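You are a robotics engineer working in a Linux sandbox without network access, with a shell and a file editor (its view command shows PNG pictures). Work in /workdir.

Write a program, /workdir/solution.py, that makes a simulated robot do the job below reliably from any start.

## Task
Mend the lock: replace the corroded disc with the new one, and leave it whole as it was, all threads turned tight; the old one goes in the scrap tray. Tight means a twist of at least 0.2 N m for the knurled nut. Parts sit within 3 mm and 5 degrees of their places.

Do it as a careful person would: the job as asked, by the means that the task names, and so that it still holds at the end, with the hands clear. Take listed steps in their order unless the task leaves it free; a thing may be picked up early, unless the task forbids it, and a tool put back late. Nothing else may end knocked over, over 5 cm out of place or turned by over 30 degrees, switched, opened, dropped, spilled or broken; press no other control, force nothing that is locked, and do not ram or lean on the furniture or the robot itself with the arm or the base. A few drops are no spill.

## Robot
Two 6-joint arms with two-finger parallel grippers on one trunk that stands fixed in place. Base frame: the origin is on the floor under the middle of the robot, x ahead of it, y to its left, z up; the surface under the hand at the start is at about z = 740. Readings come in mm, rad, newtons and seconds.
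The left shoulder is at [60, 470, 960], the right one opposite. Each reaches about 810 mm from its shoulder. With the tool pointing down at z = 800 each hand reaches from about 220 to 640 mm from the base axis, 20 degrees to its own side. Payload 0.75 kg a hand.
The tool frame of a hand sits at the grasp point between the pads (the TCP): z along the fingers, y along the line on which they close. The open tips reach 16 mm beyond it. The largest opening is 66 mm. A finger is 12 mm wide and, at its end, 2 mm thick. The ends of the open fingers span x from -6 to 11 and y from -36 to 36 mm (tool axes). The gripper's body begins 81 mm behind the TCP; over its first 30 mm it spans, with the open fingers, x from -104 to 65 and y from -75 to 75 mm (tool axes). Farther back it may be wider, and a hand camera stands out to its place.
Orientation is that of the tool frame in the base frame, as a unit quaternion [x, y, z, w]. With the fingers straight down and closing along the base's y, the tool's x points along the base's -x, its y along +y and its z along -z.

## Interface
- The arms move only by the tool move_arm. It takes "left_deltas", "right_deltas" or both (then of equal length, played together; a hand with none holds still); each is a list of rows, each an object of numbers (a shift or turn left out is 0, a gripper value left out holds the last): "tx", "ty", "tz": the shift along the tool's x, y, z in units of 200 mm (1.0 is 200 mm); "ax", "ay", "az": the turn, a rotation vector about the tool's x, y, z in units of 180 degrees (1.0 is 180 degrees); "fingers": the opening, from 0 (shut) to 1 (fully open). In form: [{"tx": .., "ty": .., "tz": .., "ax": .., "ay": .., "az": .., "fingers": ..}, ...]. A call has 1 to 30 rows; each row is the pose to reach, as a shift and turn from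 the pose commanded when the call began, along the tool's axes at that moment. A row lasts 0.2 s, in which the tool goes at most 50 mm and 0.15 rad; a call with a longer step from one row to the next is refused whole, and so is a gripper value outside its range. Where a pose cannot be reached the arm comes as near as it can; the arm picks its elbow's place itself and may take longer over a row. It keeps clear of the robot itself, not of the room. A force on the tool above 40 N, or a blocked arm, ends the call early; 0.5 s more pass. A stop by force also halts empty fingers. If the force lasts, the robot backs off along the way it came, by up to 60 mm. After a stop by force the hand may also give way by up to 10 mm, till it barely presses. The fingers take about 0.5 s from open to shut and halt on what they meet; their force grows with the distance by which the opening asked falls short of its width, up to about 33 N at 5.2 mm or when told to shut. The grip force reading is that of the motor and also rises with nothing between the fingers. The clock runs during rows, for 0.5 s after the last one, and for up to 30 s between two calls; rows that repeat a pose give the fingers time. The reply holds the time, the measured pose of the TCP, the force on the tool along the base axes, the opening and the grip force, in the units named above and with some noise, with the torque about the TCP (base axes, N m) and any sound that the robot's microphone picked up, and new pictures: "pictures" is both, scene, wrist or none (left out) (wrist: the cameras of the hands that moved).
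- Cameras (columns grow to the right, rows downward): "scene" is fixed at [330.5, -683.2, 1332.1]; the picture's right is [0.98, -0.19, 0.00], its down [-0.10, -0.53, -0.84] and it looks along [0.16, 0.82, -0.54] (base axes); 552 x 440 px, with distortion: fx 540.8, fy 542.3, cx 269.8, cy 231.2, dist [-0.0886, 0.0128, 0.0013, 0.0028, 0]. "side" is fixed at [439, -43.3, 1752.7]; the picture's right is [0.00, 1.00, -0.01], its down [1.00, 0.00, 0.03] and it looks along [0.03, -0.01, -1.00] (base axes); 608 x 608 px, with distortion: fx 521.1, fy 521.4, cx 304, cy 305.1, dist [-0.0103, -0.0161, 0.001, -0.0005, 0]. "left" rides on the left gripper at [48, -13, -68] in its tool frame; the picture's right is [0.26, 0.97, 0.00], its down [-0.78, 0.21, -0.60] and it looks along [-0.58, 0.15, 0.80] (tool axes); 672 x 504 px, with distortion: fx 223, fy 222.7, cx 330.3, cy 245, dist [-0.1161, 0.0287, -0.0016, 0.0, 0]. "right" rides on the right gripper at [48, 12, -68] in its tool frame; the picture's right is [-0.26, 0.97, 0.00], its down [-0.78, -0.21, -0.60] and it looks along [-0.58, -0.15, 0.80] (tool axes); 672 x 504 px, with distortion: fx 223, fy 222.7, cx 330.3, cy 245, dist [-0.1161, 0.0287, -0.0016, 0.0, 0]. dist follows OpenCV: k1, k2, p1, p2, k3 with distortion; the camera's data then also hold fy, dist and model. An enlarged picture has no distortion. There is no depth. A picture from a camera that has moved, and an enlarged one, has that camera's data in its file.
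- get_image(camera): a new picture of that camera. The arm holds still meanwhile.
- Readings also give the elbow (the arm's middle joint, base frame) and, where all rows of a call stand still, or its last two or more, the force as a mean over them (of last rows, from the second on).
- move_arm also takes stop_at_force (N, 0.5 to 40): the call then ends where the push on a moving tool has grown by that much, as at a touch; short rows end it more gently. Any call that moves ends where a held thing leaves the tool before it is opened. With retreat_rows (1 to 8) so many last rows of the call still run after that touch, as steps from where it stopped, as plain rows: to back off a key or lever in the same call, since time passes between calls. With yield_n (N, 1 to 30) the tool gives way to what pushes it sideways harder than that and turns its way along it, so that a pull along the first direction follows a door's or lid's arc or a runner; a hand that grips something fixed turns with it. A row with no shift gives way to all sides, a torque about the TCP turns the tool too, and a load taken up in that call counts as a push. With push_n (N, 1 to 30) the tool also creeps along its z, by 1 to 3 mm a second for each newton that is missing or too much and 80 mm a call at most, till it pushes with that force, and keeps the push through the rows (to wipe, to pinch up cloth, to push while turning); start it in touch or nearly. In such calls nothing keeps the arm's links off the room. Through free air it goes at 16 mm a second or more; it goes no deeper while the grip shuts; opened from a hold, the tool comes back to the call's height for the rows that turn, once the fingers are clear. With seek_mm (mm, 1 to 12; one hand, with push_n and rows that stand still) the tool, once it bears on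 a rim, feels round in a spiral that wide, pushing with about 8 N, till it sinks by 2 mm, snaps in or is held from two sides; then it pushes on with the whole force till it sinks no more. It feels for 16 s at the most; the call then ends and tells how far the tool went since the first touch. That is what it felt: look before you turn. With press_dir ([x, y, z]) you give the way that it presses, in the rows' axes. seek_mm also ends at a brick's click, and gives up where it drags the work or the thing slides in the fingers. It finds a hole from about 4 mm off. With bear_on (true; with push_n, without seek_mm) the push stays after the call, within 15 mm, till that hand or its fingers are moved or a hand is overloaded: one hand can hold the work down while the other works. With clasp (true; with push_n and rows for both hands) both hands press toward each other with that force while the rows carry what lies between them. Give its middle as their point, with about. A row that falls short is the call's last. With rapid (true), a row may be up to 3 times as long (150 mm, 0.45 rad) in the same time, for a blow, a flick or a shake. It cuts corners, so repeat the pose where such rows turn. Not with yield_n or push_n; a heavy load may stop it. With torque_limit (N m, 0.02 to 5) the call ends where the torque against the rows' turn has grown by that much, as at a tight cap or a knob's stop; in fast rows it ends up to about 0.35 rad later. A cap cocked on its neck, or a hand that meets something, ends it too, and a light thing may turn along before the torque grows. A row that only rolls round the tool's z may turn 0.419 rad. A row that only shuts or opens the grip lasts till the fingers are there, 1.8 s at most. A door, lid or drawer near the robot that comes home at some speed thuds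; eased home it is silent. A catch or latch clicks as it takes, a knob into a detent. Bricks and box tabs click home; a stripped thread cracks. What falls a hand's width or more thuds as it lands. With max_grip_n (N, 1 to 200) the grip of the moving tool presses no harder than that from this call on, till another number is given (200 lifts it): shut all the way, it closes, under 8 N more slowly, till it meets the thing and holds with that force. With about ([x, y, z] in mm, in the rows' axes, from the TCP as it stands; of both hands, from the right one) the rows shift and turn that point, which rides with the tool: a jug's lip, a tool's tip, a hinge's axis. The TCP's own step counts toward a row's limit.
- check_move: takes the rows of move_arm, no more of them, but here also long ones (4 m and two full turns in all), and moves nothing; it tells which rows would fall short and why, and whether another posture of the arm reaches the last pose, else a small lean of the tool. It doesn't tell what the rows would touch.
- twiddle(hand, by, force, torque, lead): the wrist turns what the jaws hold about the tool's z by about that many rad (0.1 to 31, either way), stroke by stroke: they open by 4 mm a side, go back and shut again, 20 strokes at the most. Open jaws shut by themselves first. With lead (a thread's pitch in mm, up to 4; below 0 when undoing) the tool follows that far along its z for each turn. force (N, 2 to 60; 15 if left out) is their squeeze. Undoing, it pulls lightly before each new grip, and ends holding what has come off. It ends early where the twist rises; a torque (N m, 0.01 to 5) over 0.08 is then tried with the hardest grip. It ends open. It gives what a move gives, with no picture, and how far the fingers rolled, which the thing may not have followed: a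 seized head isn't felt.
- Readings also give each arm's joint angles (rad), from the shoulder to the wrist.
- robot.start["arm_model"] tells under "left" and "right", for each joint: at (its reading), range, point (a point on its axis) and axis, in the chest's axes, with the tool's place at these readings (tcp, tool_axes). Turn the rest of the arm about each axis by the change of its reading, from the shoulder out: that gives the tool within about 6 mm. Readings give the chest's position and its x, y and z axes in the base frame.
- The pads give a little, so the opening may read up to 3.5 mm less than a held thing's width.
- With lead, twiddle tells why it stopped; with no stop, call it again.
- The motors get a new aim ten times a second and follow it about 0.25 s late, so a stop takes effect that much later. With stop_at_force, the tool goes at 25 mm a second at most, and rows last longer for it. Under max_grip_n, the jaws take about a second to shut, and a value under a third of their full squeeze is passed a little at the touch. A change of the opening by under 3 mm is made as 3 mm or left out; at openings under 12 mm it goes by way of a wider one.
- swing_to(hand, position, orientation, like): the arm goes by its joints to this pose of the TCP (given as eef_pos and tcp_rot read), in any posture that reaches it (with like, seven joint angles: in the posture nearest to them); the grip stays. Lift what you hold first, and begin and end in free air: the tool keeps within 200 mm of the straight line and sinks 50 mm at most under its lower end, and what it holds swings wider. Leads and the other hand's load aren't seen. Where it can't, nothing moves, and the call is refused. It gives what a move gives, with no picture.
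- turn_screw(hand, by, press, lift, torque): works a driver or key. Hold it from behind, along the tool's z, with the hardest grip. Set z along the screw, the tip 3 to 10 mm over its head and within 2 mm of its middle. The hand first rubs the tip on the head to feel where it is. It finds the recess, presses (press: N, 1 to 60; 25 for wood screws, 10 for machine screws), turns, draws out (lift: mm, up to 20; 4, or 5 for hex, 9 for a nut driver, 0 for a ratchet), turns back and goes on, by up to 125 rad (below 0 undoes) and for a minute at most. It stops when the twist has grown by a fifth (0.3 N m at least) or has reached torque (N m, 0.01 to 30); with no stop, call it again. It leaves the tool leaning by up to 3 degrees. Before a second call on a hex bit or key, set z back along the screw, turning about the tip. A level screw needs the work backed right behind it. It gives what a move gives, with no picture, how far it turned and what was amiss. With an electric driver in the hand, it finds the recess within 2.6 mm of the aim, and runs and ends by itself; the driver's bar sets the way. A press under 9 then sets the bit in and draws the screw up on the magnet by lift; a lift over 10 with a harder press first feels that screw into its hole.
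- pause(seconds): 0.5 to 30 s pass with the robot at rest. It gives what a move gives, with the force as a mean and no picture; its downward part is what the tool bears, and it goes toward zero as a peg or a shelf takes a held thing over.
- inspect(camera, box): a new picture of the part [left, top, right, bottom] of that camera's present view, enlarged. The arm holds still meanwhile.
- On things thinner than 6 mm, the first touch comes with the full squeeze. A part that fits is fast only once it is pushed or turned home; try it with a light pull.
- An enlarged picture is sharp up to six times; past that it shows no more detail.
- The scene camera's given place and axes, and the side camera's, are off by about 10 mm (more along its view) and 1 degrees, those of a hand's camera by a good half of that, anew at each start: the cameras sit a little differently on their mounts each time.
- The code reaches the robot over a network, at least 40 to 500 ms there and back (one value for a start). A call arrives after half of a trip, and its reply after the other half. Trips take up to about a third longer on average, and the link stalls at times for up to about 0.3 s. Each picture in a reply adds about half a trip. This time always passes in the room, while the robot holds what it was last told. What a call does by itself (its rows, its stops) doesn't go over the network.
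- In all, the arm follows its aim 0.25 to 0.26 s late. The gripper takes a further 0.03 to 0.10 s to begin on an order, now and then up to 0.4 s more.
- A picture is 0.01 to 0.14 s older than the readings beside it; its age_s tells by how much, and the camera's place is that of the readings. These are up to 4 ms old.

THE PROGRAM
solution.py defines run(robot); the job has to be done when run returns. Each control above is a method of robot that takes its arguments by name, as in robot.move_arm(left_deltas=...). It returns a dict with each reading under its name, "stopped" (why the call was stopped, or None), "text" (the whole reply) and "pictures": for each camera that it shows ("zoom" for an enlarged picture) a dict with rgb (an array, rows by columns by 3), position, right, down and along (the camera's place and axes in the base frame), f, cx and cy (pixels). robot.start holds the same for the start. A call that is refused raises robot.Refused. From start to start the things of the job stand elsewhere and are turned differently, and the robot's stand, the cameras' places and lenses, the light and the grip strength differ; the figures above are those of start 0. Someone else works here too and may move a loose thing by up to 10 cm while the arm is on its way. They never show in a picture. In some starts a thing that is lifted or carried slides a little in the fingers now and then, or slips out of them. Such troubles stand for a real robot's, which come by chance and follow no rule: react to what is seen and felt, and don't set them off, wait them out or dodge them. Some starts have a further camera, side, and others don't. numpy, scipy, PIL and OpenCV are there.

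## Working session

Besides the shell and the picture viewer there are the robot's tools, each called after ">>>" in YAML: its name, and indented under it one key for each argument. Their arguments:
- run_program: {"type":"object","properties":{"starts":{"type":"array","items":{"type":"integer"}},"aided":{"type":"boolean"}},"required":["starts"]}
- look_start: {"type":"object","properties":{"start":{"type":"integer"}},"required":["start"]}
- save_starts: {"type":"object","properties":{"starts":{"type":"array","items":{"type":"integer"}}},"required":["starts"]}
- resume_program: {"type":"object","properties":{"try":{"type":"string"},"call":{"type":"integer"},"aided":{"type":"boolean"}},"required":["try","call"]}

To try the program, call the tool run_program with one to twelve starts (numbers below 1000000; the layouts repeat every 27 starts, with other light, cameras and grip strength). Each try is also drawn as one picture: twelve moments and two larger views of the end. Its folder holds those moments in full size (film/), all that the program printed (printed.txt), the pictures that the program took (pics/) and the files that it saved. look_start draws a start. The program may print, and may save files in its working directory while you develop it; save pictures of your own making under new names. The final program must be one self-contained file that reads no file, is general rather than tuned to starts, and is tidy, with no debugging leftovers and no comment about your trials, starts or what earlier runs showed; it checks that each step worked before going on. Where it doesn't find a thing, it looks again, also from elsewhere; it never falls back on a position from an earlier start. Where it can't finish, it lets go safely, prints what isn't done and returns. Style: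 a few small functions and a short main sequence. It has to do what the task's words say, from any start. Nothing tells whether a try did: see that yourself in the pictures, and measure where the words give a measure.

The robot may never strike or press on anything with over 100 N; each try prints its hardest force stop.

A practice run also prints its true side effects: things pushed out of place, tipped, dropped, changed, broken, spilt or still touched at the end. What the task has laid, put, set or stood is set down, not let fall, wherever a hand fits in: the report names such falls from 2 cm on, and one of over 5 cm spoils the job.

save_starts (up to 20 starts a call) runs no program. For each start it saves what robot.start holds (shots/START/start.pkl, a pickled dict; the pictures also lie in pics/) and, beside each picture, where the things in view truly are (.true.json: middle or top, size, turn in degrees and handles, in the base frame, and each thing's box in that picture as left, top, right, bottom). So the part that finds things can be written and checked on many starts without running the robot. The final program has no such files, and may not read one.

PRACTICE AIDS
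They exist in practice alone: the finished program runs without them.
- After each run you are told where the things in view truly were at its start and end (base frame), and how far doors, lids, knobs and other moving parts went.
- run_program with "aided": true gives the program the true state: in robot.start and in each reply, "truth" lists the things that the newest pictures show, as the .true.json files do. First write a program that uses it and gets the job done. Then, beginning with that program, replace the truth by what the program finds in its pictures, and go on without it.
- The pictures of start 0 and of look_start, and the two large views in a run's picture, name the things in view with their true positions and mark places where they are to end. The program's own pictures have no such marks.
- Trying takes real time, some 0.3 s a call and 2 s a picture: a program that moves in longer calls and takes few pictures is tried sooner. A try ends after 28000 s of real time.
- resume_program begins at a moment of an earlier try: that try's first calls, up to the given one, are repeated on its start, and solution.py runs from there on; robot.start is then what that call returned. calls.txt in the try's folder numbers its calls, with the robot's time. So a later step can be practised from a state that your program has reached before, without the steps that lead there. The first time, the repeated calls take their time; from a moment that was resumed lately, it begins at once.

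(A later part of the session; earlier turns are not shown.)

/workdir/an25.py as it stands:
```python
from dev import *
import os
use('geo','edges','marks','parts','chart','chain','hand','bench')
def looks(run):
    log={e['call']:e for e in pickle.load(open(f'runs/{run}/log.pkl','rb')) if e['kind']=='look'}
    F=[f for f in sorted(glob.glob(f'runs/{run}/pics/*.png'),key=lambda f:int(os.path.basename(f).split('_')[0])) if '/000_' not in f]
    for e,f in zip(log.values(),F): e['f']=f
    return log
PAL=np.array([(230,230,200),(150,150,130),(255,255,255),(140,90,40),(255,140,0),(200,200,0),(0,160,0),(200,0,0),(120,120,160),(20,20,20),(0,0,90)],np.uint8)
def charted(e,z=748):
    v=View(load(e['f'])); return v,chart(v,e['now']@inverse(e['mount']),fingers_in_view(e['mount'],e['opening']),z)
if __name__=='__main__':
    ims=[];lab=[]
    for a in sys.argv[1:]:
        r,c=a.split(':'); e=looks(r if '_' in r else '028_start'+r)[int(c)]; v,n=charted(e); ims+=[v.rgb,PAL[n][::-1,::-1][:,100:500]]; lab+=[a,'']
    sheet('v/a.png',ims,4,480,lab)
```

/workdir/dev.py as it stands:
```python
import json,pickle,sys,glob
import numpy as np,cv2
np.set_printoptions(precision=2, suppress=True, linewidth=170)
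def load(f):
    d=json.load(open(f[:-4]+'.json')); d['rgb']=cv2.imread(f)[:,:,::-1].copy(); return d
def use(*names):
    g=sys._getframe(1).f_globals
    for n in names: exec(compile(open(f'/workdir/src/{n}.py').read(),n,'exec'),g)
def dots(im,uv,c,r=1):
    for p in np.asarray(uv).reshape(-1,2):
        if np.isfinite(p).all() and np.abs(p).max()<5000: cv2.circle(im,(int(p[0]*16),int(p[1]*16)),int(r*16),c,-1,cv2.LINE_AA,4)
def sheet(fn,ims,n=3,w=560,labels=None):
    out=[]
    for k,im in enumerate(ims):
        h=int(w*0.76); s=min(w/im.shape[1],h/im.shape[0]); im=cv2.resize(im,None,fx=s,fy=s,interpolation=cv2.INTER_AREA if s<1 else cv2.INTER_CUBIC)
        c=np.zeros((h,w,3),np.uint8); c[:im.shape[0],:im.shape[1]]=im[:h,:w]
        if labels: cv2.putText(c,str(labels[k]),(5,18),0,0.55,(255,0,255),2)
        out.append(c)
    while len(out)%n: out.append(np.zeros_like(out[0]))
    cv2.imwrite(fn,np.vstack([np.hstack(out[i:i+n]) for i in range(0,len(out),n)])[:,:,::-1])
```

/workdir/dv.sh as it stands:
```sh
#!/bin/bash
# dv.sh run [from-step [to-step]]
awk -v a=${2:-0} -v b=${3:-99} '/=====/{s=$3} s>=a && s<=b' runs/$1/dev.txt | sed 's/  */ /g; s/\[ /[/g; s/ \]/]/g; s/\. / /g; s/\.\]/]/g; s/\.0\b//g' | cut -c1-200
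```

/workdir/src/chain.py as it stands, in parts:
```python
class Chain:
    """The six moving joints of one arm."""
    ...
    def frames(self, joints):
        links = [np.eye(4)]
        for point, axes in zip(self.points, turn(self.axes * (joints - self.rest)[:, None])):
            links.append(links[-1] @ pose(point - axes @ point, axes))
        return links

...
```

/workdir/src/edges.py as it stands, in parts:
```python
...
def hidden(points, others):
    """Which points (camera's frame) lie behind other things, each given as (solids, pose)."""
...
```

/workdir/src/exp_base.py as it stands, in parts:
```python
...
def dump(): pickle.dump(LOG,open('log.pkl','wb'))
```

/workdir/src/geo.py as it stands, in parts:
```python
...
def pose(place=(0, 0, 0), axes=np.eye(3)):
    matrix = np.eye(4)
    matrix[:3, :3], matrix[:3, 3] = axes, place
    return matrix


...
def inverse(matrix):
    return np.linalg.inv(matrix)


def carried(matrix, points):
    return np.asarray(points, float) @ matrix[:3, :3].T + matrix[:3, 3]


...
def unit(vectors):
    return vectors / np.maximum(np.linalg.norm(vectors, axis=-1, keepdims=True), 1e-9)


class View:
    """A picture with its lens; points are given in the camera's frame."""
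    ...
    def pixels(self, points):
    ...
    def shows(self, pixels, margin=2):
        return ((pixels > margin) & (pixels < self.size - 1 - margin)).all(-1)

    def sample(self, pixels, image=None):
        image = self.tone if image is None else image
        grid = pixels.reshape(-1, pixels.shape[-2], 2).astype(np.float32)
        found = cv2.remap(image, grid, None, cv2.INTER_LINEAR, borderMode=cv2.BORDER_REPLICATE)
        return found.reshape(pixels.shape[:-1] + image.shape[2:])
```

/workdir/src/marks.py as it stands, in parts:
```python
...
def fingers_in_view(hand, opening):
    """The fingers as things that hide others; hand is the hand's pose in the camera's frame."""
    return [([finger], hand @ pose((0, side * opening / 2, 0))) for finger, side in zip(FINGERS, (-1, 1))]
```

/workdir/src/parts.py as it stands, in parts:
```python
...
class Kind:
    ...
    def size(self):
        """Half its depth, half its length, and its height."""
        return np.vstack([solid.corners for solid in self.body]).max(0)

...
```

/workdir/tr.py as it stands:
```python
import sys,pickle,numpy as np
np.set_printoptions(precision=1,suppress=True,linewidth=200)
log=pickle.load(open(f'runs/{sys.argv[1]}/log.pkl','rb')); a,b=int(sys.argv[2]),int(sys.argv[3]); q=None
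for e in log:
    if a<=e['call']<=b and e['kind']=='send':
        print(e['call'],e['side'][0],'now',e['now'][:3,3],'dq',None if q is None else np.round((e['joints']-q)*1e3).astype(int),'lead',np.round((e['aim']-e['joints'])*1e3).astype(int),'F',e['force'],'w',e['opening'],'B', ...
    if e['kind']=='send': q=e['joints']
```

```bash
cd /workdir; for a in "217 189 212" "219 190 216" "218 194 209"; do set -- $a; echo $1; python3 tr.py 028_start$1 $2 $3 | sed 's/  */ /g; s/\[ /[/g' | cut -c1-170; done; ./dv.sh 028_start218 6 6 | head -20
```

```text
217
189 l now [466.1 73.7 832.6] dq [463 1052 -1362 -20 257 -1067] lead [1 -3 -20 9 9 -8] F [-5.6 7.2 -0.1] w 65.7 B [[-3, 2], [-33, 0], [-10, 2], [-3, 3], [-5, 2]]
191 l now [466.6 73.1 799.3] dq [-1 41 40 1 -82 -9] lead [-4 -1 -7 9 2 -10] F [1.1 -0.7 2.1] w 65.7 B [[-3, 2], [-34, -2], [-13, 0], [-3, 3], [-4, 3]]
194 l now [467. 73. 776.2] dq [-3 43 -3 10 -32 -17] lead [-2 -7 -9 3 -7 -3] F [-5.3 6. 1.4] w 65.7 B [[-3, 2], [-34, -1], [-13, -2], [-3, 3], [-3, 3]]
196 l now [468.7 72.8 776.3] dq [-1 2 -3 0 -3 -1] lead [-1 -9 -6 3 -4 -1] F [-1.2 1.1 6.2] w 53.5 B [[-3, 2], [-34, -4], [-12, -2], [-3, 3], [-4, 3]]
197 l now [467. 75.7 795.1] dq [-1 -23 -23 -1 68 8] lead [1 -58 -10 0 4 -2] F [-1.4 0.1 -3.5] w 53.5 B [[-3, 2], [-34, -4], [-12, -2], [-3, 3], [-4, 3]]
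198 l now [464.5 78.2 823.9] dq [0 -37 -29 -1 85 -4] lead [1 -50 -26 -3 15 10] F [-0.2 0.4 -4.3] w 53.5 B [[-3, 2], [-34, -4], [-12, -2], [-3, 3], [-4, 3]]
200 l now [461.8 81.9 826.1] dq [0 -2 -5 -5 29 6] lead [0 -53 -14 2 1 0] F [-0.6 0.5 -3.3] w 53.5 B [[-3, 2], [-34, -4], [-12, -2], [-3, 3], [-4, 3]]
201 l now [299.7 49.7 830.7] dq [338 -321 584 -167 -349 1111] lead [3 -52 6 -3 -10 8] F [3.9 -5.5 -2.9] w 53.5 B [[-3, 2], [-34, -4], [-12, -2], [-3, 3], [-4, 3]]
204 l now [299.7 49.1 759.1] dq [-1 127 58 -26 -207 41] lead [-2 -6 2 -3 -8 3] F [0. -0.3 1.2] w 53.5 B [[-3, 2], [-40, -7], [-11, 0], [-3, 3], [-5, 3]]
205 l now [299.8 49.5 756.4] dq [-1 5 2 -1 -7 1] lead [-2 -5 0 -3 -8 4] F [0.5 -1. 1.7] w 53.5 B [[-3, 2], [-40, -7], [-11, 1], [-3, 3], [-5, 3]]
206 l now [300.1 49.5 754.5] dq [0 5 -2 -3 -2 5] lead [-2 -3 2 -1 -13 1] F [-1.9 2. 7.5] w 53.5 B [[-3, 2], [-40, -7], [-11, 1], [-3, 3], [-5, 3]]
207 l now [299.8 50.2 753.1] dq [0 3 1 -1 0 1] lead [-2 -6 2 0 -12 0] F [-0.6 1.1 2.4] w 66.0 B [[-3, 2], [-40, -7], [-11, 1], [-3, 3], [-5, 3]]
208 l now [299.8 52.1 779.4] dq [-3 -55 -8 17 73 -25] lead [0 -48 -9 -1 -2 3] F [0.2 0.2 -4.4] w 66.0 B [[-3, 2], [-40, -7], [-11, 1], [-3, 3], [-5, 3]]
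209 l now [299.3 51.6 774.1] dq [1 11 2 0 -14 0] lead [0 -5 1 -5 -6 7] F [-1.2 -0.2 2.1] w 66.0 B [[-3, 2], [-40, -7], [-11, 1], [-3, 3], [-5, 3]]
210 l now [299.1 52.9 834.6] dq [0 -111 -42 21 163 -29] lead [0 -47 -7 4 -6 -7] F [0. -1.1 -3.3] w 66.0 B [[-3, 2], [-40, -6], [-11, 1], [-3, 3], [-5, 3]]
211 l now [467.4 98.5 857.6] dq [-341 228 -499 94 305 -705] lead [-4 -6 -12 7 3 -7] F [-5.9 4.3 0.5] w 38.0 B [[-3, 2], [-40, -6], [-11, 1], [-3, 3], [-5, 3]]
219
192 l now [466.1 21.1 776.6] dq [0 31 17 11 -44 -19] lead [-2 -8 -1 1 -5 0] F [-0.5 0.5 0.9] w 65.7 B [[-2, 2], [-27, -8], [-11, 3], [-3, 3], [-6, 3]]
194 l now [467.2 20.9 776.4] dq [-1 -1 4 2 -6 -3] lead [-1 -7 -5 0 2 3] F [1.2 -0.4 8.2] w 53.3 B [[-2, 2], [-27, -8], [-11, 3], [-3, 3], [-6, 3]]
195 l now [465.7 22.4 792.1] dq [1 -16 -29 -14 65 35] lead [-1 -61 0 -1 3 -11] F [2.4 -4.2 -6.5] w 53.3 B [[-2, 2], [-27, -8], [-11, 3], [-3, 3], [-6, 3]]
196 l now [462.7 25.7 819.2] dq [1 -31 -39 -18 98 25] lead [-2 -55 -13 2 2 6] F [-1.3 -0.2 -2.8] w 53.3 B [[-2, 2], [-27, -8], [-11, 3], [-3, 3], [-6, 3]]
198 l now [460.5 30.8 821.2] dq [-3 -5 -1 -6 29 10] lead [1 -50 -17 1 4 2] F [0.1 -0.8 -3.1] w 53.3 B [[-2, 2], [-27, -8], [-11, 3], [-3, 3], [-6, 3]]
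199 l now [441.3 44.7 816.5] dq [6 -126 265 23 -189 89] lead [-455 -890 1329 -516 -623 1152] F [-6.6 5.1 -0.2] w 53.3 B [[-2, 2], [-27, -8], [-11, 3], [-3, 3], [-6, 3]]
200 l now [441.8 42.2 852. ] dq [2 -37 -57 -13 96 27] lead [-2 -44 3 -5 1 4] F [-0.2 0.7 -4. ] w 53.3 B [[-2, 2], [-27, -8], [-11, 3], [-3, 3], [-6, 3]]
201 l now [442.2 42.4 852. ] dq [1 -1 1 -5 -3 3] lead [-1 -17 -5 5 1 -3] F [2.7 -3. 0.5] w 53.3 B [[-2, 2], [-27, -8], [-11, 3], [-3, 3], [-6, 3]]
202 l now [346.4 395.8 837. ] dq [-457 -829 1383 -481 -710 1103] lead [-1 -23 2 -18 -6 21] F [4.6 -1.4 -2.1] w 53.3 B [[-2, 2], [-27, -8], [-11, 3], [-3, 3], [-6, 3]]
205 l now [343.6 396.3 755.7] dq [14 337 64 -2035 -203 2071] lead [3 8 2 -45 12 45] F [1.1 0.6 0.3] w 53.3 B [[-2, 2], [-25, -7], [-12, 3], [-3, 3], [-6, 3]]
206 l now [343.4 396.5 752.9] dq [-3 13 1 -92 8 90] lead [6 9 1 -33 14 35] F [1.4 0. 0.2] w 53.3 B [[-2, 2], [-22, -1], [-12, 3], [-3, 3], [-5, 5]]
207 l now [342.2 396.4 749. ] dq [2 17 2 -71 13 76] lead [3 6 -1 -30 11 27] F [-0.3 -0.4 3. ] w 53.3 B [[-2, 2], [-22, -1], [-12, 3], [-3, 3], [-5, 5]]
208 l now [343.7 395.5 747.3] dq [2 11 -1 -69 15 71] lead [2 10 -1 -18 6 14] F [-1.5 1.1 5.5] w 53.3 B [[-2, 2], [-22, -1], [-12, 3], [-3, 3], [-5, 5]]
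209 l now [344.1 393.9 747.6] dq [3 0 0 -29 2 28] lead [-1 10 -1 11 3 -14] F [-0.1 -1.4 0.6] w 66.0 B [[-2, 2], [-22, -1], [-12, 3], [-3, 3], [-5, 5]]
210 l now [344.2 393.8 777. ] dq [-3 -139 2 888 -80 -907] lead [2 -25 -11 95 -1 -84] F [1.3 -1.1 -1.3] w 66.0 B [[-2, 2], [-22, -1], [-12, 3], [-3, 3], [-5, 5]]
211 l now [344.5 393.7 771.5] dq [0 26 0 -271 6 273] lead [2 1 -2 -31 6 32] F [-1.4 1.1 1.6] w 66.0 B [[-2, 2], [-22, -1], [-12, 3], [-3, 3], [-5, 5]]
212 l now [344. 393.8 778.8] dq [2 -35 0 376 -4 -388] lead [1 -263 -55 1246 211 -1249] F [0.2 -0.4 -0.5] w 66.0 B [[-2, 2], [-22, 0], [-12, 3], [-3, 3], [-5, 5]]
213 l now [372.5 393.2 762.4] dq [-15 135 -26 -1094 147 1141] lead [0 -368 -87 2417 145 -2466] F [1.9 -0.5 -0.5] w 66.0 B [[-2, 2], [-22, 0], [-12, 3], [-3, 3], [-5, 5]]
214 l now [372.2 393.3 762.3] dq [0 0 2 -9 4 7] lead [0 0 -2 9 -4 -7] F [1.7 -0.6 0.6] w 66.0 B [[-2, 2], [-22, 0], [-12, 3], [-3, 3], [-5, 5]]
215 l now [371.5 393.7 857.1] dq [9 -397 -49 2146 14 -2168] lead [-7 -17 -17 56 3 -60] F [0.2 -0.4 -3.2] w 66.0 B [[-2, 2], [-22, 0], [-12, 3], [-3, 3], [-5, 5]]
216 l now [372.6 394.2 857.9] dq [-1 0 -1 -14 0 14] lead [1 -11 -3 14 1 -14] F [1.1 -0.3 -0.6] w 66.0 B [[-2, 2], [-22, 0], [-12, 3], [-3, 3], [-5, 5]]
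218
195 l now [465.7 22.7 774.7] dq [-3 0 4 10 -5 -12] lead [3 -8 -6 1 2 2] F [1.5 -0.2 4.7] w 53.4 B [[-3, 2], [-29, -8], [-20, 1], [-3, 3], [-5, 5]]
196 l now [463.2 24.5 791.7] dq [3 -20 -25 -21 66 37] lead [-1 -57 -12 5 2 -8] F [-0.3 0.1 -3.7] w 53.4 B [[-3, 2], [-29, -8], [-20, 1], [-3, 3], [-5, 5]]
197 l now [461.4 26.9 821.5] dq [0 -33 -44 -18 96 34] lead [-1 -54 -17 0 4 3] F [-1.6 0.9 -3.9] w 53.4 B [[-3, 2], [-29, -8], [-20, 1], [-3, 3], [-5, 5]]
199 l now [462.9 27.2 832.2] dq [0 -1 -37 -12 43 17] lead [-1 -40 -9 4 -1 4] F [-4.1 3.7 -2.5] w 53.4 B [[-3, 2], [-29, -8], [-20, 1], [-3, 3], [-5, 5]]
200 l now [360.7 407.4 835.9] dq [-556 -958 1576 -237 -798 867] lead [-4 -29 0 -6 -4 3] F [4.6 -0.9 -2. ] w 53.4 B [[-3, 2], [-29, -8], [-20, 1], [-3, 3], [-5, 5]]
203 l now [363.5 407.3 757.4] dq [6 298 46 73 -353 -70] lead [-2 -3 7 154 -7 -155] F [2.2 0.7 1.2] w 53.4 B [[-4, 2], [-29, -8], [-20, 0], [-3, 3], [-5, 5]]
204 l now [363. 407.1 754.4] dq [1 12 0 44 -9 -45] lead [-3 -3 7 146 -10 -146] F [0.5 0.6 1.6] w 53.4 B [[-4, 1], [-27, -6], [-20, 2], [-3, 3], [-5, 5]]
205 l now [362.1 407.5 750.8] dq [-2 13 1 72 -13 -73] lead [-1 -3 5 139 -9 -138] F [0.6 0.3 1.4] w 53.4 B [[-4, 1], [-27, -6], [-20, 2], [-3, 3], [-5, 5]]
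206 l now [362.7 408.3 748.8] dq [1 9 0 20 -10 -23] lead [-2 0 5 284 -11 -281] F [-0.4 1.7 3.5] w 53.4 B [[-4, 1], [-27, -6], [-20, 2], [-3, 3], [-5, 5]]
207 l now [363.4 409.3 747.6] dq [-2 6 1 -17 -11 21] lead [0 7 4 763 -11 -762] F [-1.7 -0.8 12.3] w 53.4 B [[-4, 1], [-27, -6], [-20, 2], [-3, 3], [-5, 5]]
208 l now [363.8 409.6 748. ] dq [0 1 1 -1 -5 3] lead [1 6 3 764 -6 -765] F [1. -0.1 0.5] w 66.0 B [[-4, 1], [-27, -6], [-20, 2], [-3, 3], [-5, 5]]
209 l now [363.5 409.7 747.9] dq [0 0 2 0 0 0] lead [1 6 1 764 -6 -765] F [1.5 -0.2 0. ] w 66.0 B [[-4, 1], [-27, -6], [-20, 2], [-3, 3], [-5, 5]]
[182] ===== 6 take off the cover t 442.8 real 460
[182] grasp cover left 2.1 -90 0.35
[186] sight l 12 0.83 [0.6 3 -2.8] [0 -0.8 0.8]
[188] sight l 0 0.85 [-0.5 -0.4 0.1] [0 -0.3 -0]
[189] examine cover 1 1 [0 -0 0.1] [-0 0.1 -0] at [465.9 21.9 771.9] -0.4 T[467 22 781] z772 y-91 t0
[191] sight l 0 0.72 [-0.4 -0.2 -0.2] [0.1 -0.1 -0.1]
[194] sight l 0 0.8 [-0.1 -0.1 0.3] [-0 0.1 0]
[194] landed [-0.8 -0.5 -0.6]
[198] load cover 0.91 1 [-0.1 1.3 -0.2] [0 0.1 0.6] w 53.4
[198] park cover 2.9 (array([360 , 408 , 739.8]), np.float64(80))
[202] load cover 0.96 1 [0.2 -0.1 -5.1] [-0 0.2 -0.5] w 53.4
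[207] set down cover [3.2 1.4 -0.4] [-1.7 -0.8 12.3]
[208] TROUBLE the left arm does not reach [364 410 768]
[209] TROUBLE the left arm does not reach [364 410 762]
[210] TROUBLE the left arm does not reach [363 410 770]
[211] TROUBLE the left arm does not reach [363 410 762]
[212] TROUBLE the left arm does not reach [363 410 770]
[213] TROUBLE the left arm does not reach [363 410 770]
[214] TROUBLE the left arm does not reach [363 410 770]
[220] END real 530
```

```bash
cd /workdir; cat > an26.py <<'EOF'
from dev import *
use('geo','chain')
np.set_printoptions(precision=2)
rows=[]
for ri,r in enumerate(sorted(glob.glob('runs/02[78]_*'))):
    s=pickle.load(open(r+'/start.pkl','rb')); log=pickle.load(open(r+'/log.pkl','rb'))
    for side in ('left','right'):
        ch=Chain(s['arm_model'][side],pose(s['chest position'],np.array(s['chest axes']).T)); o=None
        for e in log:
            if e['side']!=side: continue
            lead=e['aim']-e['joints']
            if e['kind']=='send':
                if np.abs(lead[[3,5]]).max()>0.06: break
                if o is not None:
                    dq=e['joints']-o; F=ch.frames(e['joints']); P=np.array([carried(l,p) for l,p in zip(F,ch.points)]); d=unit(P[4,:2]-P[1,:2])
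                    x=lambda p:(p[:2]-P[1,:2])@d
                    tip=e['read'][:3,3]
                    rows.append([ri*2+(side=='right'),e['call'],*dq,*lead,x(P[2]),x(P[4]),x(tip),e['now'][2,3],e['part']=='cover',e['part'] is not None,*e['force'],e['opening']])
            o=e['joints']
R=np.array(rows,float); np.save('v/leads.npy',R)
arm,dq,lead,xe,xw,xt,z,cov,held=R[:,0],R[:,2:8],R[:,8:14]*1e3,R[:,14],R[:,15],R[:,16],R[:,17],R[:,18],R[:,19]
clear=((z>815)|((np.abs(R[:,22])<4.5)&(np.abs(dq[:,1])>0.02)))&(np.abs(dq[:,5])<1.5)
for j,name,X in ((1,'shoulder',np.c_[xe,xw,xt-xw]),(2,'elbow',np.c_[xw-xe,xt-xw]),(4,'wrist',np.c_[xt-xw])):
    for sg in (-1,1):
        m=clear&(sg*dq[:,j]>0.02)&(np.abs(dq[:,[1,2,4]]).max(1)<0.25)
        A=np.c_[np.ones(len(R)),X/100,cov*xt/500]; w=m.astype(float)
        for _ in range(8):
            c=np.linalg.lstsq(A*w[:,None],lead[:,j]*w,rcond=None)[0]; res=lead[:,j]-A@c; w=m/(1+(res/6)**2)
        off=np.array([np.median(res[m&(arm==a)]) if (m&(arm==a)).sum()>4 else np.nan for a in range(40)])
        r2=res-np.nan_to_num(off)[arm.astype(int)]
        print(name,sg,m.sum(),c,'mad',np.median(np.abs(res[m])).round(1),'own',np.median(np.abs(r2[m])).round(1),np.percentile(np.abs(r2[m]),90).round(1),'arm offsets',np.nanpercentile(off,[0,25,75,100]))
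EOF
python3 an26.py
```

```text
shoulder -1 498 [-12.97  -4.48  -4.98  -0.78  -0.95] mad 1.9 own 1.7 5.4 arm offsets [-4.   -1.51  0.59  1.87]
shoulder 1 364 [ 6.14 -0.47 -2.06 -1.61 -2.21] mad 2.1 own 1.9 5.8 arm offsets [-10.33  -1.59   1.04   4.  ]
elbow -1 381 [-9.57 -1.04 -1.67  0.82] mad 3.4 own 3.2 10.7 arm offsets [-4.11 -1.16  1.27  4.07]
elbow 1 287 [ 5.56 -2.   -4.09  0.44] mad 3.4 own 3.2 9.7 arm offsets [-4.55 -1.09  3.31  8.04]
wrist -1 425 [-4.39 -1.04 -3.71] mad 3.9 own 3.5 9.7 arm offsets [-4.03 -2.85  2.71  6.26]
wrist 1 615 [ 3.42 -2.12  0.48] mad 3.1 own 3.0 8.2 arm offsets [-2.57 -0.92  1.68  2.97]
```

```bash
cd /workdir; cat > an27.py <<'EOF'
from an25 import *
import collections
D=collections.defaultdict(list); crops=collections.defaultdict(list)
for r in sorted(glob.glob('runs/02[78]_*')):
    n=0
    for c,e in looks(r[5:]).items():
        if not e['truth'] or c<20 or c>650: continue
        j=json.load(open(e['f'][:-4]+'.json'))
        if j['f']>240: continue
        v=View(load(e['f'])); eye=e['now']@inverse(e['mount']); others=fingers_in_view(e['mount'],e['opening'])
        P=carried(inverse(eye),np.dstack([CELLS,np.full(CELLS.shape[:2],748)])[42::4,::4].reshape(-1,3)); sp=v.pixels(P); ok=v.shows(sp,4)&(sp[:,1]<.7*v.size[1])&(P[:,2]>20)&~hidden(P,others)
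        col=np.log(v.sample(sp[ok][None],v.rgb)[0]+8.); base=np.median(col[col[:,1]>=np.percentile(col[:,1],30)],0)
        for t in e['truth']:
            if 'centre' not in t or t['centre'][2]>753 or 'scrap' in t['name']: continue
            p=np.array(t['centre'])+[0,0,t['size'][2]/2 if 'size' in t else 5]; q=carried(inverse(eye),p[None]); s=v.pixels(q)[0]
            if q[0,2]<20 or not v.shows(s,25) or s[1]>.6*v.size[1] or hidden(q,others)[0] or np.linalg.norm(p[:2]-eye[:2,3])>1.2*(eye[2,3]-p[2]): continue
            rad=int(223*30/q[0,2]); im=v.rgb[max(0,int(s[1])-rad):int(s[1])+rad,max(0,int(s[0])-rad):int(s[0])+rad]
            crops[t['name']].append((cv2.resize(im,(60,60)),base,r[-3:],c))
pickle.dump(crops,open('v/crops.pkl','wb'))
rows=[]
for k,L in crops.items():
    print(k,len(L)); L=sorted(L,key=lambda x:(np.log(x[0][20:40,20:40].mean((0,1))+8)-x[1]).mean()); L=[L[int(i)] for i in np.linspace(0,len(L)-1,48)]
    rows+= [np.hstack([x[0] for x in L[:24]]),np.hstack([x[0] for x in L[24:]])]
cv2.imwrite('v/a.png',np.vstack(rows)[:,:,::-1])
EOF
timeout 550 python3 an27.py
```

```text
lock knob 402
corroded disc 185
disc 266
knurled nut 111
lock cover 132
```

View /workdir/v/a.png

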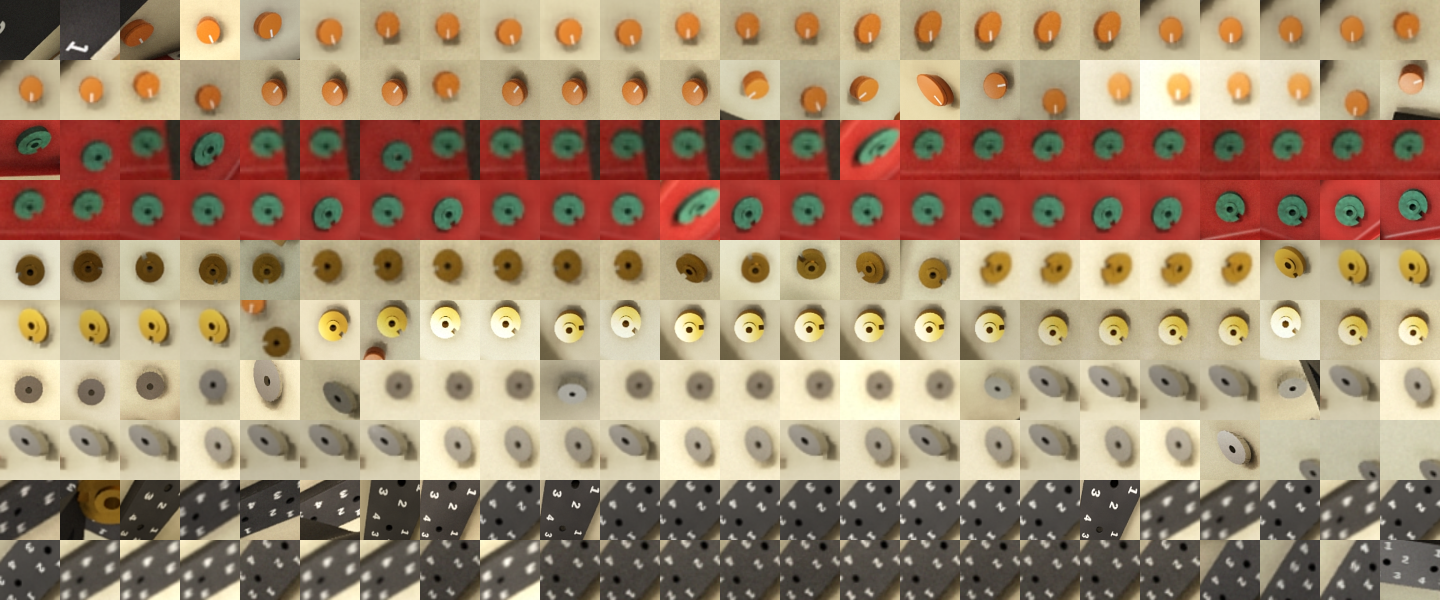

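```bash
cd /workdir && wc -l src/*.py && cat mk.sh && cat src/hand.py
```

```text
   270 src/bench.py
    55 src/chain.py
    76 src/chart.py
    66 src/dev2.py
    39 src/devlog.py
    14 src/e0.py
    19 src/e1.py
    37 src/e10.py
    18 src/e11.py
    26 src/e12.py
    20 src/e13.py
    20 src/e14.py
     9 src/e15.py
    21 src/e16.py
    16 src/e17.py
    28 src/e18.py
    12 src/e19.py
    19 src/e2.py
    31 src/e3.py
    44 src/e4.py
    10 src/e5.py
    15 src/e6.py
    22 src/e7.py
    21 src/e8.py
    10 src/e9.py
   170 src/edges.py
    37 src/exp_base.py
   103 src/geo.py
   249 src/hand.py
   398 src/job.py
    57 src/marks.py
   126 src/parts.py
  2058 total
#!/bin/bash
# dev build; extra arguments are lines appended
cd /workdir/src; cat geo.py edges.py marks.py parts.py chart.py chain.py hand.py bench.py job.py dev2.py > ../solution.py
for l in "$@"; do echo "$l" >> ../solution.py; done
python3 -m pyflakes ../solution.py 2>/dev/null | grep -v redefinition; python3 -m py_compile ../solution.py


TIPS = pose((3.6, 0, 16))
WRIST, REACH = 216.0, 584.0
ROW_KEYS = ("tx", "ty", "tz", "ax", "ay", "az")
FULL_OPENING = 66.0
STIFFNESS = np.array([250, 250, 300, 30, 30, 10]) * 1000.0


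class Trouble(Exception):
    """A step did not work."""


def hull(opening):
    """Points on the outside of a hand: fingers, body, bracket and camera."""
    fingers = [(x, side * (opening / 2 + 3 + 0.47 * back), -back) for back in (0, 10, 20, 35, 55, 74)
               for x in (-6 - 0.37 * back, 0, 6 + 0.2 * back) for side in (-1, 1)]
    body = [(x, y, -97) for x in (-40, 0, 40) for y in (-75, -40, 0, 40, 75)]
    bracket = [(x, y, z) for x, z in ((-70, -97), (-108, -97), (-145, -125)) for y in (-30, 0, 30)]
    camera = [(x, y, z) for x, z in ((30, -88), (56, -72), (75, -100)) for y in (-32, -16, 0, 16, 32)]
    return np.array(fingers + body + bracket + camera, float)


class Hand:
    """One arm with its camera. Poses are those of the point between the fingertips, as it truly lies."""

    def __init__(self, robot, side):
        start = robot.start
        self.robot, self.side = robot, side
        self.chain = Chain(start["arm_model"][side], pose(start["chest position"], np.array(start["chest axes"]).T))
        self.chain.tool = self.chain.tool @ TIPS
        self.shoulder = self.chain.points[1]
        self.note(start)
        self.aim = self.joints.copy()
        # How far a joint's aim has to lead it, backward and forward, to get it over its friction.
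        self.lead = np.array([[-2.5, -48, -13, -3, -8, -4], [2.5, -8, 4, 3, 3, 4]]) / 1000
        self.lens = View(start["pictures"][side])
        self.mount = self.read_mount = inverse(self.lens.read) @ self.read
        self.error = np.zeros(6)
        self.part = self.load = None
        self.adrift = False

    def note(self, reply):
        axes = Rotation.from_quat(reply[self.side + "_tcp_rot"]).as_matrix()
        self.note_pose(pose(reply[self.side + "_eef_pos"], axes) @ TIPS,
                       np.array(reply[self.side + "_joint angles"])[Chain.MOVING])
        self.opening = reply[self.side + "_grip_width"]
        self.force = np.array(reply[self.side + "_force"])
        self.torque = np.array(reply[self.side + "_torque"])
        self.text = reply.get("text", "")

    def note_pose(self, read, coarse):
        fine = self.chain.solve(read, coarse)
        self.read, self.joints = read, coarse if fine is None or np.abs(fine - coarse).max() > 0.05 else fine

    def arm(self, place):
        """From the shoulder to the wrist."""
        return place[:3, 3] - WRIST * place[:3, 2] - self.shoulder

    def swivel(self, place):
        """The turn about the vertical from straight ahead to where the arm points."""
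        x, y = unit(self.arm(place)[:2])
        return np.array([[x, -y, 0], [y, x, 0], [0, 0, 1]])

    def twist(self, place):
        """How far the hand is turned about the vertical from where the arm points."""
        return yaw_of(self.swivel(place).T @ -place[:3, :3])

    def truly(self, read):
        shift, twist = self.error.reshape(2, 3) @ self.swivel(read).T
        return pose(read[:3, 3] + shift, turn(twist) @ read[:3, :3])

    def as_read(self, true):
        read = true
        for _ in range(3):
            shift, twist = self.error.reshape(2, 3) @ self.swivel(read).T
            read = pose(true[:3, 3] - shift, turn(-twist) @ true[:3, :3])
        return read

    def correct(self, true, read):
        self.error = (gap(read, true).reshape(2, 3) @ self.swivel(read)).ravel()

    @property
    def now(self):
        return self.truly(self.read)

    @property
    def eye(self):
        return self.now @ inverse(self.mount)

    @property
    def holding(self):
        return self.part is not None and self.opening > self.part.kind.width / 2

    def strain(self, goal):
        """How awkward a pose is for the arm; infinite where it is out of reach."""
        if np.linalg.norm(self.arm(goal)) > REACH + 30 or abs(self.twist(goal)) > 1.95:
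            return np.inf
        arm = self.arm(self.as_read(goal))
        if np.linalg.norm(arm) > REACH or np.linalg.norm(arm[:2]) < 190:
            return np.inf
        return self.twist(goal) ** 2 + (max(np.linalg.norm(arm) - REACH + 30, 0) / 12) ** 2

    def obey(self, call, aim, **arguments):
        """Makes a call that moves the arm to this aim. After a stop, the commanded pose is unknown."""
        try:
            reply = call(**arguments)
        except self.robot.Refused as refusal:
            raise Trouble(f"the {self.side} arm refused a move: {refusal}")
        self.note(reply)
        self.aim = np.array(aim)
        LOG(self, 'send', reply)  # DEV
        if reply["stopped"]:
            self.aim, self.adrift = self.joints.copy(), True
            raise Trouble(f"the {self.side} arm was stopped: {reply['stopped']}")
        if self.part is not None and not self.holding:
            raise Trouble(f"the {self.part.kind.name} slipped out of the {self.side} hand")

    def send(self, aims, opening=None, **options):
        """Plays these joint aims, one a row."""
        back = TIPS @ inverse(self.chain.pose(self.aim))
        rows = []
        for aim in aims:
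            step = gap(np.eye(4), back @ self.chain.pose(aim) @ inverse(TIPS))
            rows.append(dict(zip(ROW_KEYS, (step / ([200] * 3 + [np.pi] * 3)).tolist())))
            if opening is not None:
                rows[-1]["fingers"] = min(1.0, opening / FULL_OPENING)
        self.obey(self.robot.move_arm, aims[-1], **{self.side + "_deltas": rows}, **options)

    def swing(self, aim):
        """Goes by the joints to this aim, which is then known to be the commanded one."""
        tool = self.chain.pose(aim) @ inverse(TIPS)
        self.obey(self.robot.swing_to, aim, hand=self.side, position=tool[:3, 3].tolist(),
                  orientation=Rotation.from_matrix(tool[:3, :3]).as_quat().tolist(), like=np.insert(aim, 2, 0).tolist())
        self.adrift = False

    def joints_for(self, goal, near, slack=0.0):
        """Joint angles for a pose, which may be drawn in toward the shoulder by slack to get within reach."""
        read = self.as_read(goal)
        arm = self.arm(read)
        read[:2, 3] -= unit(arm[:2]) * np.clip(np.linalg.norm(arm) - REACH - 10, 0, slack)
        joints = self.chain.solve(read, near)
        if joints is None or joints[2] < 0.3:
            raise Trouble(f"the {self.side} arm does not reach {goal[:3, 3].round()}")
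        return joints

    def course(self, goals, pace, spin):
        """Joint angles, one set a row, along straight lines through these poses."""
        course, start = [self.joints], self.now
        for goal in goals:
            step = gap(start, goal)
            rows = int(np.ceil(1.3 * max(np.linalg.norm(step[:3]) / pace, np.linalg.norm(step[3:]) / spin, 0.5)))
            for share in np.arange(1, rows + 1) / rows:
                eased = share - 0.6 * np.sin(2 * np.pi * share) / (2 * np.pi) if rows > 2 else share
                course.append(self.joints_for(between(start, goal, eased), course[-1], 40 * (share < 1)))
            start = goal
        return np.array(course)

    def move(self, *goals, pace=25.0, spin=0.09, opening=None, free=True, **options):
        """Goes through these poses, leading each joint by its friction; free means that nothing is touched."""
        course = self.course(goals, pace, spin)
        lead, aims = np.clip(self.aim - self.joints, *self.lead), []
        for before, joints in zip(course, course[1:]):
            wanted = np.clip(lead + (joints - before) * 500 * np.diff(self.lead, axis=0)[0], *self.lead)
            if np.abs(wanted - lead)[1] > 0.02 or not aims:
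                aims.append(before + lead + 0.75 * (wanted - lead))
            lead = wanted
            aims.append(joints + lead)
        aims = list(short_steps(self.chain, self.aim, aims + aims[-1:] * 2 * free, 0.4 if options.get("rapid") else 0.14))
        for first in range(0, len(aims), 30):
            self.send(aims[first:first + 30], opening, **options)
        if free and not self.adrift:
            self.learn(lead, course)

    def learn(self, lead, course):
        """Brings the leads nearer to those that would have ended this course on its goal."""
        late = np.clip(course[-1] - self.joints, -0.012, 0.012)
        far = np.abs(course[-1] - course[0]) > 0.1
        for bound, other in (self.lead, self.lead[::-1]):
            pushed = late * (lead == bound) * (0.1, 0.5, 0.3, 0, 0.2, 0)
            bound += pushed
            other += 0.5 * pushed * far
        self.lead[1] = np.maximum(self.lead[1], self.lead[0] + 0.002)

    def lower(self, goal):
        """Goes on straight down in short steps, to the height of this pose or till something bears the hand."""
        free = self.force[2]
        for _ in range(int((self.now[2, 3] - goal[2, 3]) / 2.5) + 4):
            above = self.now[2, 3] - goal[2, 3]
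            if above < 0.7 or self.force[2] > free + 3.5:
                return
            step = np.linalg.solve(self.chain.slopes(self.joints)[0], np.r_[-UP * np.clip(above, 1.5, 3), 0, 0, 0])
            self.send([self.aim + step] * 3)

    def push_down(self, newtons):
        """Presses harder by about this much without going sideways."""
        self.send([self.aim + self.chain.slopes(self.joints)[0][:3].T @ (-newtons * UP) / STIFFNESS] * 2)

    def grip(self, opening, force=200):
        self.send([self.aim] * 3, opening, max_grip_n=force)

    def look(self, points=None, margin=0):
        """A picture from this hand, enlarged round these points of the room."""
        if points is None:
            view = View(self.robot.get_image(camera=self.side)["pictures"][self.side])
        else:
            size = self.lens.size
            spots = np.clip(self.lens.pixels(carried(inverse(self.eye), points)), 0, size)
            low, high = spots.min(0) - margin, spots.max(0) + margin
            half = size * np.clip(((high - low) / size).max(), 1 / 6, 0.62) / 2
            middle = np.clip((low + high) / 2, half, size - half)
            box = [int(edge) for edge in (*middle - half, *middle + half)]
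            view = View(self.robot.inspect(camera=self.side, box=box)["pictures"]["zoom"])
        self.note_pose(view.read @ self.read_mount, self.joints)
        LOG(self, 'look', view)  # DEV
        return view

    def fingers(self):
        return fingers_in_view(self.mount, self.opening)

    def in_the_way(self):
        """The fingers and what they hold, as things that hide others."""
        if self.part is None:
            return self.fingers()
        return self.fingers() + [([self.part.kind.bulk(3)], self.mount @ self.load)]

    def find_fingers(self):
        """Learns how the camera sits on the hand, from the fingertips in its picture."""
        edges = finger_edges(self.opening)
        view = self.look(carried(self.now, edges[:, :3]), 40)
        start, _ = best_shift(view, self.mount, edges, lattice((17, 14, 20), 1.5), 4)
        mount, share = fit(view, start, lambda seen, reach: edge_matches(view, seen, edges, reach),
                           [10] * 3 + [0.005] * 3, (8, 5, 3, 2))
        if share > 0.8:
            self.mount = mount
        DRAW(view, mount, edge_matches(view, mount, edges, 2), f'fingers {share:.2f} {inverse(mount)[:3,3]}')  # DEV
        return share > 0.8

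    def see_load(self):
        """Measures how the part lies in the fingers; tells whether it shows there as it should."""
        kind = self.part.kind
        view = self.look(carried(self.now @ self.load, block(*np.minimum(kind.size[:2] + 5, 48), 0, kind.size[2])), 10)
        for reach in (4, 12):
            seen, share, clear = fit_part(view, self.mount @ self.load, kind, self.fingers(), reach, 0.04)
            NOTE_LOAD(self, view, seen, share, clear)  # DEV
            if share > 0.5:
                self.load = inverse(self.mount) @ seen
                return True
        return False
```

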